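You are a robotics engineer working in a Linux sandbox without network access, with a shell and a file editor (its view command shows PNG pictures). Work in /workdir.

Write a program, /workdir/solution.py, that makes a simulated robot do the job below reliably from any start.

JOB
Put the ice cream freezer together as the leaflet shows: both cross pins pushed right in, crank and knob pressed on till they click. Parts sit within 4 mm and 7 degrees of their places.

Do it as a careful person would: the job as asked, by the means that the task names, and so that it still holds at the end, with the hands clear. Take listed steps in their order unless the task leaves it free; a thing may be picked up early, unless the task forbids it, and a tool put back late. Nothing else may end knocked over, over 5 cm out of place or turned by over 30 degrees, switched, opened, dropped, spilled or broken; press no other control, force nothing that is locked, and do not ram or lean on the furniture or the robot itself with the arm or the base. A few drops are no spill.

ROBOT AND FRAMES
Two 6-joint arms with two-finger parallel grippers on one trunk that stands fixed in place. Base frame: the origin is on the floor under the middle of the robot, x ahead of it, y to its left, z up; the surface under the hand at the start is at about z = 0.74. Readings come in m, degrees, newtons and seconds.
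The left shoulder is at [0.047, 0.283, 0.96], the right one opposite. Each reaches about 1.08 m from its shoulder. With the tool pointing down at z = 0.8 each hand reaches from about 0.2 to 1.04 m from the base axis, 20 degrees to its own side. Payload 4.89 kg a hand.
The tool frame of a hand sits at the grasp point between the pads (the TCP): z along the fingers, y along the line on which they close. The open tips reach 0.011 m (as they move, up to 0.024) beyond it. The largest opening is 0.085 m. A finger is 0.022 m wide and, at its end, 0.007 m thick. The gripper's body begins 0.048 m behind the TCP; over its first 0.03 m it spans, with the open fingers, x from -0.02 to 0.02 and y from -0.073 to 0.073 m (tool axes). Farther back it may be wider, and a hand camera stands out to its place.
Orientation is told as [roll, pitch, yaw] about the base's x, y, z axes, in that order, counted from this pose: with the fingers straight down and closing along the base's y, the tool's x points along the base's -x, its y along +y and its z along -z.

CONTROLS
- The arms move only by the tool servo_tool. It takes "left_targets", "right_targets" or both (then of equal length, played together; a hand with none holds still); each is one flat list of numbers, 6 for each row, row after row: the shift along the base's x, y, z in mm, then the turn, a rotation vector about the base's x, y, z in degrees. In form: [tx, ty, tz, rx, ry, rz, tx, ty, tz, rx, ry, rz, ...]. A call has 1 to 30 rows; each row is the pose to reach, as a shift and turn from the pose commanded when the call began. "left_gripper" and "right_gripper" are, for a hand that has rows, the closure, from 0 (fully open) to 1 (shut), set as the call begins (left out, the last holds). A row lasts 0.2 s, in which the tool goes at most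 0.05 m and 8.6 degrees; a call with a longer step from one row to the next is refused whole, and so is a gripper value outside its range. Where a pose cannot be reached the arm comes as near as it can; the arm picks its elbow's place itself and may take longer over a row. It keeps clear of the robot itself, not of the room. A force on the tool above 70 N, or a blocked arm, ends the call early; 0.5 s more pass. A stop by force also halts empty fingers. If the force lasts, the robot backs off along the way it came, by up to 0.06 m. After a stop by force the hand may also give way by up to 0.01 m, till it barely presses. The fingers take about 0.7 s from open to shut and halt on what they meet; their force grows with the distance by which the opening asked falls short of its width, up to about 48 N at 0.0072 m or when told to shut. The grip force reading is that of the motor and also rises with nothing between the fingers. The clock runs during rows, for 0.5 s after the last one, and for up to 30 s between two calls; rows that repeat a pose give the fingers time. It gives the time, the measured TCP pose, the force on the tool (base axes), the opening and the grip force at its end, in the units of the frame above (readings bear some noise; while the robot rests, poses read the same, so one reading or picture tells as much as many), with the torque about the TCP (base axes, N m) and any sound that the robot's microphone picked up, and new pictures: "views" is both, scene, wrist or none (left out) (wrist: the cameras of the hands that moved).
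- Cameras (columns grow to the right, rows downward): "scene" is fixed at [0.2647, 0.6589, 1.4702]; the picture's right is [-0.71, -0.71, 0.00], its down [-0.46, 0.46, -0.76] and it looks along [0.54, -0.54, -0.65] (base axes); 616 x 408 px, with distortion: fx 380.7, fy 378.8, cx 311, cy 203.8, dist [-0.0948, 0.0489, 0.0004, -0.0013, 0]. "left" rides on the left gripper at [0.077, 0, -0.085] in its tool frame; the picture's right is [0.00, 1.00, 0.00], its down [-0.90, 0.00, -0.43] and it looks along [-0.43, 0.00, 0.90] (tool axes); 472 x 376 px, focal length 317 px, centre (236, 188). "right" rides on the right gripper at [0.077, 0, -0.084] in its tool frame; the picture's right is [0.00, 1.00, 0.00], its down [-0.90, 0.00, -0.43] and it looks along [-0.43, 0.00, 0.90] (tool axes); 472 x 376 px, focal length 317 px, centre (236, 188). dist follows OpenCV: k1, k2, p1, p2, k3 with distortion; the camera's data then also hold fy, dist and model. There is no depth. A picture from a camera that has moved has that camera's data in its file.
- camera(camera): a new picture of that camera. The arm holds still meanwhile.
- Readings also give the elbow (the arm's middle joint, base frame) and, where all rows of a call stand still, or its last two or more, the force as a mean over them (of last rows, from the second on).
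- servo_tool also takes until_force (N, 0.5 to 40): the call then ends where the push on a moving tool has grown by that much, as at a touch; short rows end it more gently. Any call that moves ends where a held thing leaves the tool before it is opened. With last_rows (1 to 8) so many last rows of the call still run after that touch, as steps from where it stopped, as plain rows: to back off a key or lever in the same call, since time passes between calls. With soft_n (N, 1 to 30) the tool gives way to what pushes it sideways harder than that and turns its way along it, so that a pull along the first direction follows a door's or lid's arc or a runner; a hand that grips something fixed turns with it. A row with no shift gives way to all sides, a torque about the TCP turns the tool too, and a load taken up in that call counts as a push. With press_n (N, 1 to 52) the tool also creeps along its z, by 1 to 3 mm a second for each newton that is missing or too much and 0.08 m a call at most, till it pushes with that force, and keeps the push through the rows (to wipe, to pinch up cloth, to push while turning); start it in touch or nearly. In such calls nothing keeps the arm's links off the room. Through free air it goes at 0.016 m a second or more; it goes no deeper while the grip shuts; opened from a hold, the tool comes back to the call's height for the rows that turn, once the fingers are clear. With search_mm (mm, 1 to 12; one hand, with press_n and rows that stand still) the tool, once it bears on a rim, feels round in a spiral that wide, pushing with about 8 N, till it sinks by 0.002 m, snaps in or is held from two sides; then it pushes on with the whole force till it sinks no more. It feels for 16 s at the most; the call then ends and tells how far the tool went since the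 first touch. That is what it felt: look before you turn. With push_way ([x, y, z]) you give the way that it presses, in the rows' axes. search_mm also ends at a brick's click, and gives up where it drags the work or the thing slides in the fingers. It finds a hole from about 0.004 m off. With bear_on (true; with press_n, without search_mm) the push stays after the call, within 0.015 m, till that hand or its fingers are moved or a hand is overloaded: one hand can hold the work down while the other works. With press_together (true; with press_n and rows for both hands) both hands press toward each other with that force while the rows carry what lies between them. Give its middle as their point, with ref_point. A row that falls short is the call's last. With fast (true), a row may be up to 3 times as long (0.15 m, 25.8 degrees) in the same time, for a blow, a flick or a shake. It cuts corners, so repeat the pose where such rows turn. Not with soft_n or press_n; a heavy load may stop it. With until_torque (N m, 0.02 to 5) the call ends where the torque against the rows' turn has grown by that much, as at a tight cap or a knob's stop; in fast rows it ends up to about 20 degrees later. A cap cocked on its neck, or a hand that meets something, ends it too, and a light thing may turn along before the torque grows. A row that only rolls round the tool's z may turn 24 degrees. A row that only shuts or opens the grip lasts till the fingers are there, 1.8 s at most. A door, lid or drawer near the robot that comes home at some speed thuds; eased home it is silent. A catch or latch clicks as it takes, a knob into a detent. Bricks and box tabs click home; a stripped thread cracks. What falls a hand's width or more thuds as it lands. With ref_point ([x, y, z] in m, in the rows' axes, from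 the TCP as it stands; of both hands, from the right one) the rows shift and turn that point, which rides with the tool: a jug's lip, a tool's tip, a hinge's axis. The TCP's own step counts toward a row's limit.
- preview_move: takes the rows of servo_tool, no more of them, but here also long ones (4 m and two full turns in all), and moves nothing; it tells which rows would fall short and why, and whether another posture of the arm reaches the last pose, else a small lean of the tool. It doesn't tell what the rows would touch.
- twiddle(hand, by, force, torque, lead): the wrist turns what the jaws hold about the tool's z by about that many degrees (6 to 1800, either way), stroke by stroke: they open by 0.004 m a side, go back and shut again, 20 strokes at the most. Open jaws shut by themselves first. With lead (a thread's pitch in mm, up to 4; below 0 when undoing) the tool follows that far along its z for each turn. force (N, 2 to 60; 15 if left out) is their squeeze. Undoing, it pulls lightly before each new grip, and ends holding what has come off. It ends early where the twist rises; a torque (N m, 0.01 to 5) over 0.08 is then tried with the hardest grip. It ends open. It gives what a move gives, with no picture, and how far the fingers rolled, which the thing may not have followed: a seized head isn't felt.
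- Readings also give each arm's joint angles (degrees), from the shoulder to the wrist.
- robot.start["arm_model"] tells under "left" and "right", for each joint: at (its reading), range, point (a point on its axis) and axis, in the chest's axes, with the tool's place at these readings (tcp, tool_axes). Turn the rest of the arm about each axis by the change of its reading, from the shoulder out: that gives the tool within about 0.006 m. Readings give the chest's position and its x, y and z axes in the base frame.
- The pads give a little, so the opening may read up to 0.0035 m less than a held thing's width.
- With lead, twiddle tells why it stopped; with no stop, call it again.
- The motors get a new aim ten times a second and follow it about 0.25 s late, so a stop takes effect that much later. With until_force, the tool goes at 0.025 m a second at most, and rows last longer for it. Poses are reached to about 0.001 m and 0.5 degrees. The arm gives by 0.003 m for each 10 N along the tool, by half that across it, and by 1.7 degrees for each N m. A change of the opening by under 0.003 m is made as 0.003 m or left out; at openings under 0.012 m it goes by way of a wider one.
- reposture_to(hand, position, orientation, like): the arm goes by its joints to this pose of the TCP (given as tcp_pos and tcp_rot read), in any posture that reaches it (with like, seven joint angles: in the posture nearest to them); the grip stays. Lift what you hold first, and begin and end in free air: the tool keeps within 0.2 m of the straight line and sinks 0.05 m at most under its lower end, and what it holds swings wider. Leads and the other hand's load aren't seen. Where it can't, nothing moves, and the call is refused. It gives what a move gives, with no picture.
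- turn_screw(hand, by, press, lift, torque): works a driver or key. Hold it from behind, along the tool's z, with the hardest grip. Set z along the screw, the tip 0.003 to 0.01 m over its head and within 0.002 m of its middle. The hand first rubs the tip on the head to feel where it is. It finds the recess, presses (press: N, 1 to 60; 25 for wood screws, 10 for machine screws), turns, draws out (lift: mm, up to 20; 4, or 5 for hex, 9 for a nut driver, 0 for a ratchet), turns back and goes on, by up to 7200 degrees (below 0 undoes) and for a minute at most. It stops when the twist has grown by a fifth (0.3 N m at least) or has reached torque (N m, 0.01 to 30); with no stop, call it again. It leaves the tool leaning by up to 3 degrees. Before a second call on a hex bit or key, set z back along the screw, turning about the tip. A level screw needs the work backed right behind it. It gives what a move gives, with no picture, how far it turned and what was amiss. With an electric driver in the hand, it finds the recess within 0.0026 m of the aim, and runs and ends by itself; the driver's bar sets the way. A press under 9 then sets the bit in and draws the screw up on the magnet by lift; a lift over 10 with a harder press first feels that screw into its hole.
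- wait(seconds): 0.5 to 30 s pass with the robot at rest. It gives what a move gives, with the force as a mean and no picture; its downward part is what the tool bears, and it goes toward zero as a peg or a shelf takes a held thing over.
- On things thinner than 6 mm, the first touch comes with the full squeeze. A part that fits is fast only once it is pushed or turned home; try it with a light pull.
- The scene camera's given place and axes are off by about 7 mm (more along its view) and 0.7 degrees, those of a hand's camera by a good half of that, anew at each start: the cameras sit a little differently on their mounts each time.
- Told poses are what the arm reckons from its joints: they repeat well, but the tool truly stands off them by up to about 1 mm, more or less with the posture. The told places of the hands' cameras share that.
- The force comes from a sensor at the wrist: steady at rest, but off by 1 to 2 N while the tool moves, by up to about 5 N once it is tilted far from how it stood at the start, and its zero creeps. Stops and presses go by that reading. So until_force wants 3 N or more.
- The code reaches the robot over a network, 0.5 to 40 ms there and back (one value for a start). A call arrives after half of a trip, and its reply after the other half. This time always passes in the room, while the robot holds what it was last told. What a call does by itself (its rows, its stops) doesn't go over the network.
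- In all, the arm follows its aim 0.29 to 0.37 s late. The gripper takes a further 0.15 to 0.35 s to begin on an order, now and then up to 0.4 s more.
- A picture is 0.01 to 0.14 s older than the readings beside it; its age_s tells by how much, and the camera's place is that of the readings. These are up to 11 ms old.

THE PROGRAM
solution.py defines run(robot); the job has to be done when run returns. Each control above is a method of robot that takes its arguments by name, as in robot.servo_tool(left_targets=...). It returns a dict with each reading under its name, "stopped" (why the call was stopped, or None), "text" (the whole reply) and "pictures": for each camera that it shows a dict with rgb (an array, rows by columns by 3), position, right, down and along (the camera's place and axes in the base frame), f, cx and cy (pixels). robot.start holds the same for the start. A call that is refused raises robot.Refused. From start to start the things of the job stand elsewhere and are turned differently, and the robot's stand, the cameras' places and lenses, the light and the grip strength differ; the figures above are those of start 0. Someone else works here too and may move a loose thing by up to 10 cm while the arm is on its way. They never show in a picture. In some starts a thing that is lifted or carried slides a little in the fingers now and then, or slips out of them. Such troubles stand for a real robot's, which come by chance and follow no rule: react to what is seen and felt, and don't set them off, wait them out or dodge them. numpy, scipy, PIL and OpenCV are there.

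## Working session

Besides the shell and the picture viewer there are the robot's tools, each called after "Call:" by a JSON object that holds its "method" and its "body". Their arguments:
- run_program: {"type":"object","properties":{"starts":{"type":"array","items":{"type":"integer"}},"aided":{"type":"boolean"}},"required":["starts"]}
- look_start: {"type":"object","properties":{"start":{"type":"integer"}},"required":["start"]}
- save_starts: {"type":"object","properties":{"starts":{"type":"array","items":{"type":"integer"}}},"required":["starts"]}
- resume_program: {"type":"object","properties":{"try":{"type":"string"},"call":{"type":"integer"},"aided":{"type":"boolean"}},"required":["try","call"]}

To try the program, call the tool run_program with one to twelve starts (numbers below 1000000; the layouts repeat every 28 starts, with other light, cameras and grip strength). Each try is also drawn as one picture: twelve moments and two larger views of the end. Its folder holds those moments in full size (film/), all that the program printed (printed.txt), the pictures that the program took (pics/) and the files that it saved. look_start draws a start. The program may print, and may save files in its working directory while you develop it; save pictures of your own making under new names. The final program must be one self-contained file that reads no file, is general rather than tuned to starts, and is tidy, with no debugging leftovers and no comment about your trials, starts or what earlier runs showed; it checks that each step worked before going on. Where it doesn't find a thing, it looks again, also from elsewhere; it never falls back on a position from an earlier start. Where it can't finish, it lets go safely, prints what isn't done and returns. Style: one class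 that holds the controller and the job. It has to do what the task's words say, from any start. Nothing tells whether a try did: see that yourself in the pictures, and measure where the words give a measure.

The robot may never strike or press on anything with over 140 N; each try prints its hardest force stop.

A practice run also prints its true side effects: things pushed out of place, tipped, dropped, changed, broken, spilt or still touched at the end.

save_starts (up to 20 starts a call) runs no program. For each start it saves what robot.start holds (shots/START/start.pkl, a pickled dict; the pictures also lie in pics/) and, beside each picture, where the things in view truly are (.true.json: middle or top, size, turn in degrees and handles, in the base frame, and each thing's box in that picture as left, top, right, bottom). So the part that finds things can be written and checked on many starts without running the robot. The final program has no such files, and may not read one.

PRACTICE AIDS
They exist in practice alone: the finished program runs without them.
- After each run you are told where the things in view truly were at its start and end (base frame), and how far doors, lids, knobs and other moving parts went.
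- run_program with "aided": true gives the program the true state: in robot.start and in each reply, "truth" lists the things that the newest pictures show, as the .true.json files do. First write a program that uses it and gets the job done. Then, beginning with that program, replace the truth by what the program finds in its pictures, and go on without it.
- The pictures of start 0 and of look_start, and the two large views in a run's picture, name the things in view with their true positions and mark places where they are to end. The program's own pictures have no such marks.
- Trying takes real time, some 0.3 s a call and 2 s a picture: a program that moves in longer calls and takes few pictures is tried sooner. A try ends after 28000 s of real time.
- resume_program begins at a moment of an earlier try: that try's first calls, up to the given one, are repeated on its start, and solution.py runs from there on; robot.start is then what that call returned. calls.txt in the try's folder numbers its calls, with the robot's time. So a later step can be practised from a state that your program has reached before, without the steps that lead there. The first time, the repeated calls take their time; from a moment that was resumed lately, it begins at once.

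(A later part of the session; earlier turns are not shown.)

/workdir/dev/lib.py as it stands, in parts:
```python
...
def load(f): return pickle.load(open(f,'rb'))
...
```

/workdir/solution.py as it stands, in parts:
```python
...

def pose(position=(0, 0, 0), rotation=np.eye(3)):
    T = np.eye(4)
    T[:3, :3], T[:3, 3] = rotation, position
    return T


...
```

View /workdir/dev/v.png

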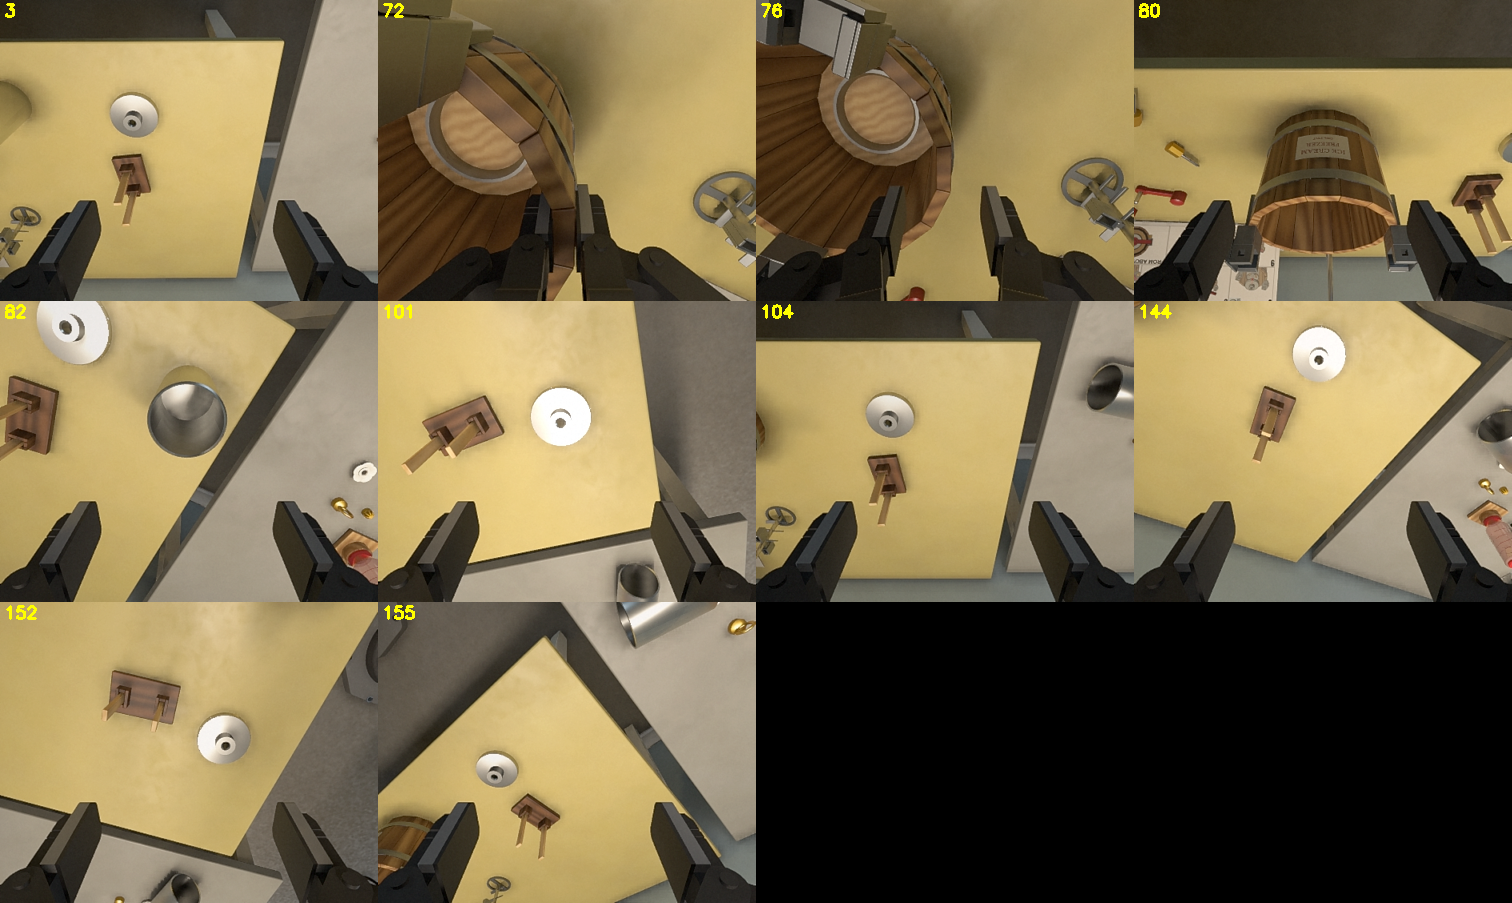

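```bash
cd /workdir && cat > dev/mont.py <<'E'
import glob,json,cv2,numpy as np
tub={138:(.752,.048),139:(.721,.011),140:(.741,.079),141:(.711,.049),143:(.752,.059),144:(.75,.07),145:(.755,.011),146:(.732,.05),147:(.723,-.06)}
ims=[]
for s in tub:
    best=None
    for f in sorted(glob.glob(f'runs/054_start{s}/pics/*.json')):
        if 'scene' in f: continue
        j=json.load(open(f)); p=np.array(j['position']); a=np.array(j['along'])
        d=np.array([*tub[s],0.86])-p
        n=int(f.split('/')[-1].split('_')[0])
        # the look right after a paddle is let go: hand close above the can, about 22 mm beside its axis
        R=np.array([j['right'],j['down'],j['along']]).T
        tcp=p+R@np.array([0,0.077*0.9-0.085*0.43,0.077*0.43+0.085*0.9])
        if np.linalg.norm(d)<0.22 and 0.014<abs(tcp[1]-tub[s][1])<0.03 and tcp[2]<0.935 and abs(j['right'][1])>0.98: best=(n,f)
    n,f=best
    im=cv2.imread(f[:-4]+'png')[40:300,106:366]
    im=cv2.resize((255*(im/255.)**0.7).astype(np.uint8),None,fx=1.2,fy=1.2,interpolation=cv2.INTER_CUBIC)
    cv2.putText(im,f'{s}:{n}',(4,16),0,0.55,(0,255,255),2); ims.append(im)
ims+=[0*ims[0]]
ends=[]
for s in tub:
    f=[f for f in sorted(glob.glob(f'runs/054_start{s}/pics/*.png')) if 'scene' not in f][-1]
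    im=cv2.resize(cv2.imread(f)[70:330,106:366],ims[0].shape[:2]); cv2.putText(im,f'{s} end',(4,16),0,0.55,(0,255,255),2); ends.append(im)
ims+=ends+[0*ims[0]]
cv2.imwrite('dev/v.png',np.vstack([np.hstack(ims[i:i+5]) for i in range(0,20,5)]))
E
python dev/mont.py; cmp solution.py runs/054_start147/solution.py && echo "solution.py is the tried one"; grep -c "^class " solution.py; grep -n "print(" solution.py; cat runs/053_start*/printed.txt runs/054_start*/printed.txt | sort | uniq -c; grep -l "slipped out" runs/05[34]_start*/printed.txt | wc -l
```

```text
solution.py is the tried one
1
1748:            print(f'The {thing.name} goes no deeper, but no click was heard.')
1804:                print(f'Trying again: {trouble}')
1905:            print('The freezer is put together.')
1907:            print(f'Stopped ({trouble}). Not done: {", ".join(to_do) or "the last check"}.')
      1 Stopped (the can is nowhere in sight). Not done: can, dasher, paddle 1, paddle 2, lid, frame, pin 1, pin 2, crank, knob.
     19 The freezer is put together.
      1 Trying again: the can slipped out
      4 Trying again: the crank slipped out
      1 Trying again: the fingers missed the pin 2
      2 Trying again: the frame slipped out
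      1 Trying again: the knob slipped out
      1 Trying again: the lid slipped out
      2 Trying again: the paddle 2 slipped out
      2 Trying again: the pin 1 does not go in
      5 Trying again: the pin 2 does not go in
      4 Trying again: the pin 2 slipped out
      1 Trying again: the tub slipped out
8
```

View /workdir/dev/v.png

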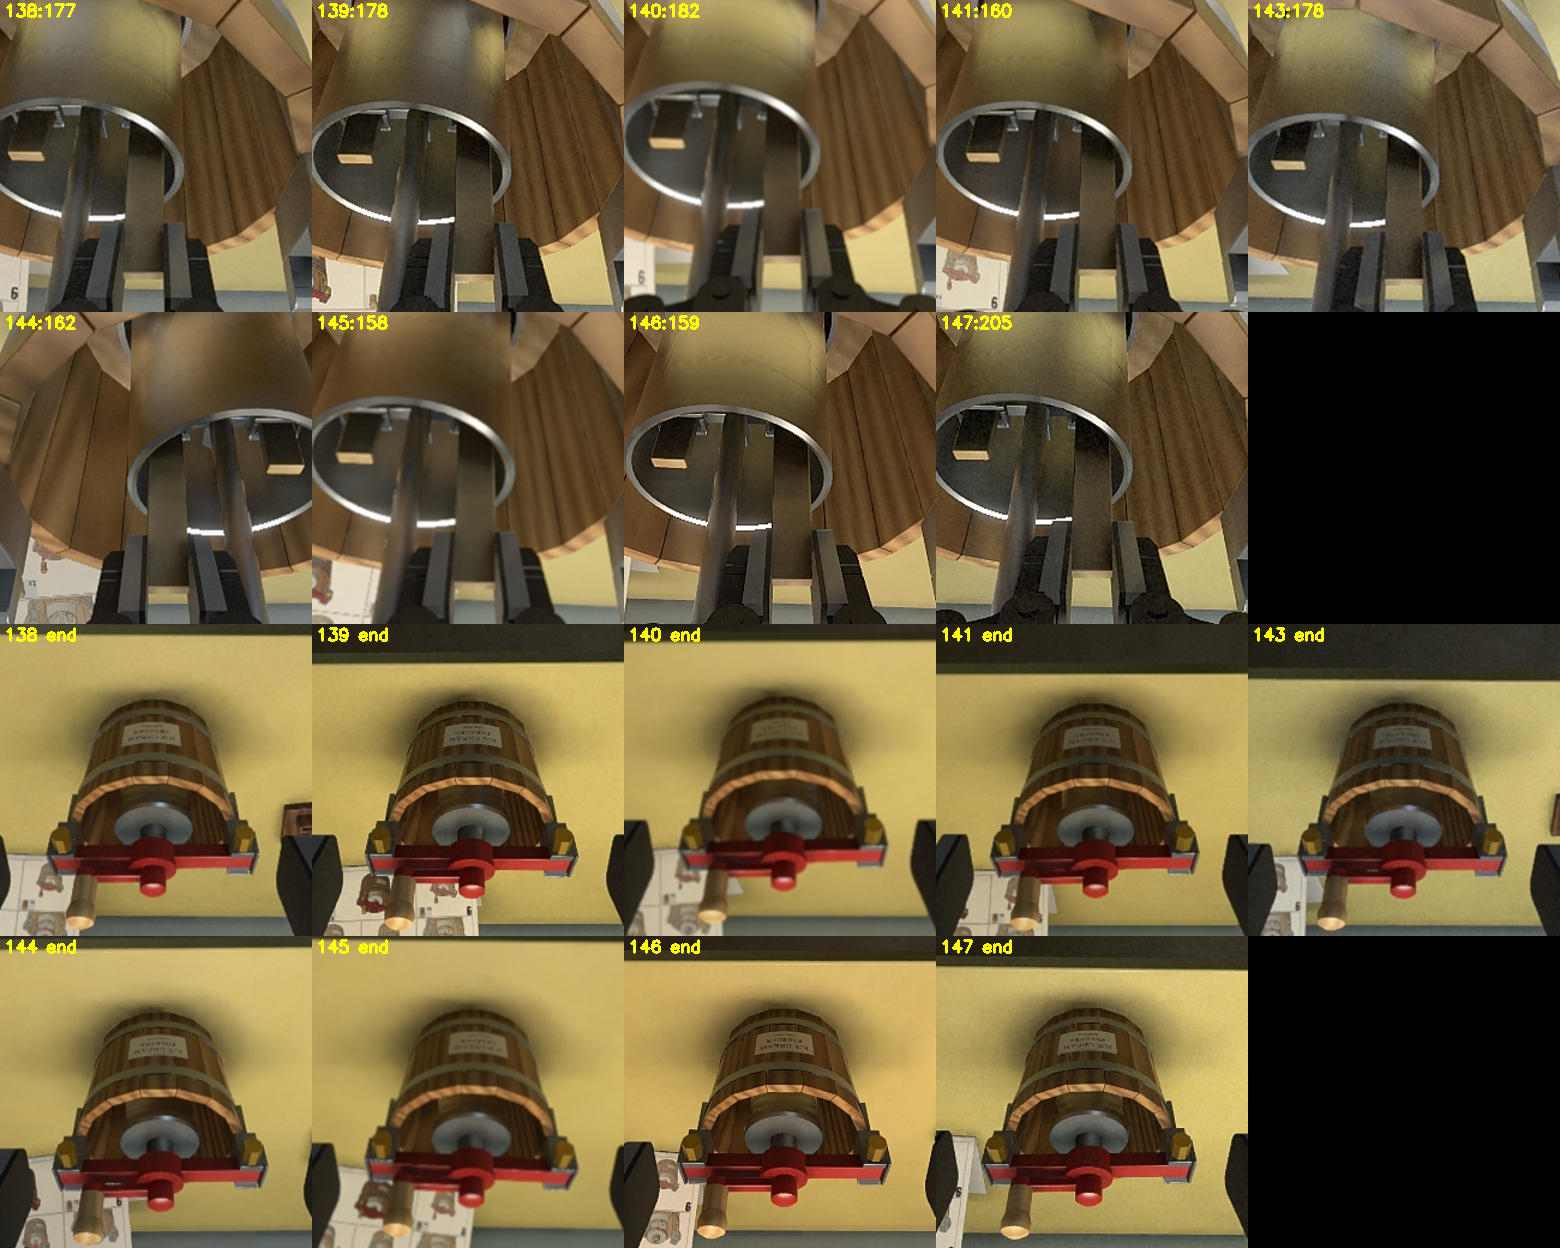

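```bash
cd /workdir && cat > dev/mont.py <<'E'
import glob,cv2,numpy as np
sel={138:177,139:178,140:182,141:160,143:178,144:162,145:158,146:159,147:205}
ims=[]
for s,n in sel.items():
    f=[f for f in sorted(glob.glob(f'runs/054_start{s}/pics/*.png')) if 'scene' not in f and int(f.split('/')[-1][:3])>n][0]
    im=cv2.imread(f)[50:250,106:366]
    im=cv2.resize((255*(im/255.)**0.7).astype(np.uint8),None,fx=1.5,fy=1.5,interpolation=cv2.INTER_CUBIC)
    cv2.putText(im,f'{s}:{f.split("/")[-1][:3]}',(4,16),0,0.55,(0,255,255),2); ims.append(im)
cv2.imwrite('dev/v.png',np.vstack([np.hstack(ims[i:i+3]) for i in range(0,9,3)]))
E
python dev/mont.py
```

```text
(no output)
```

View /workdir/dev/v.png

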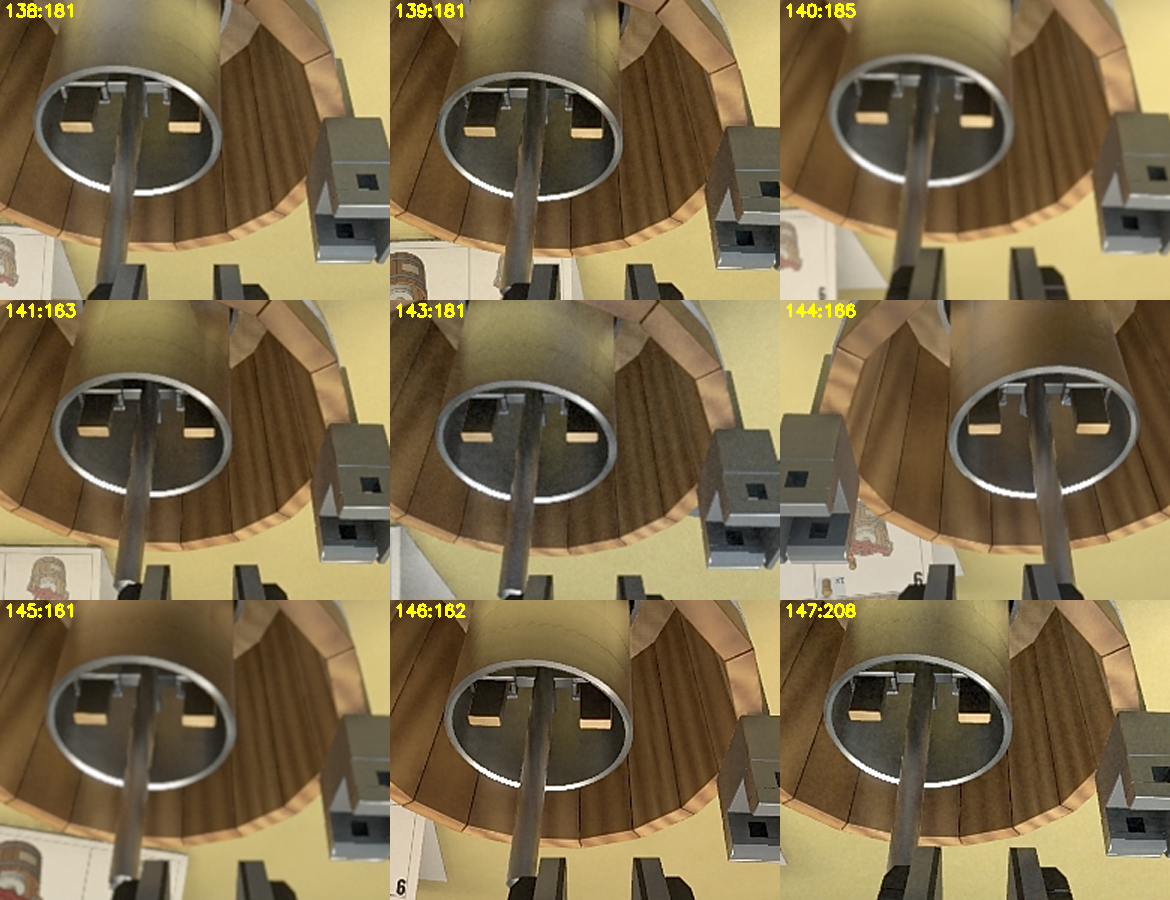

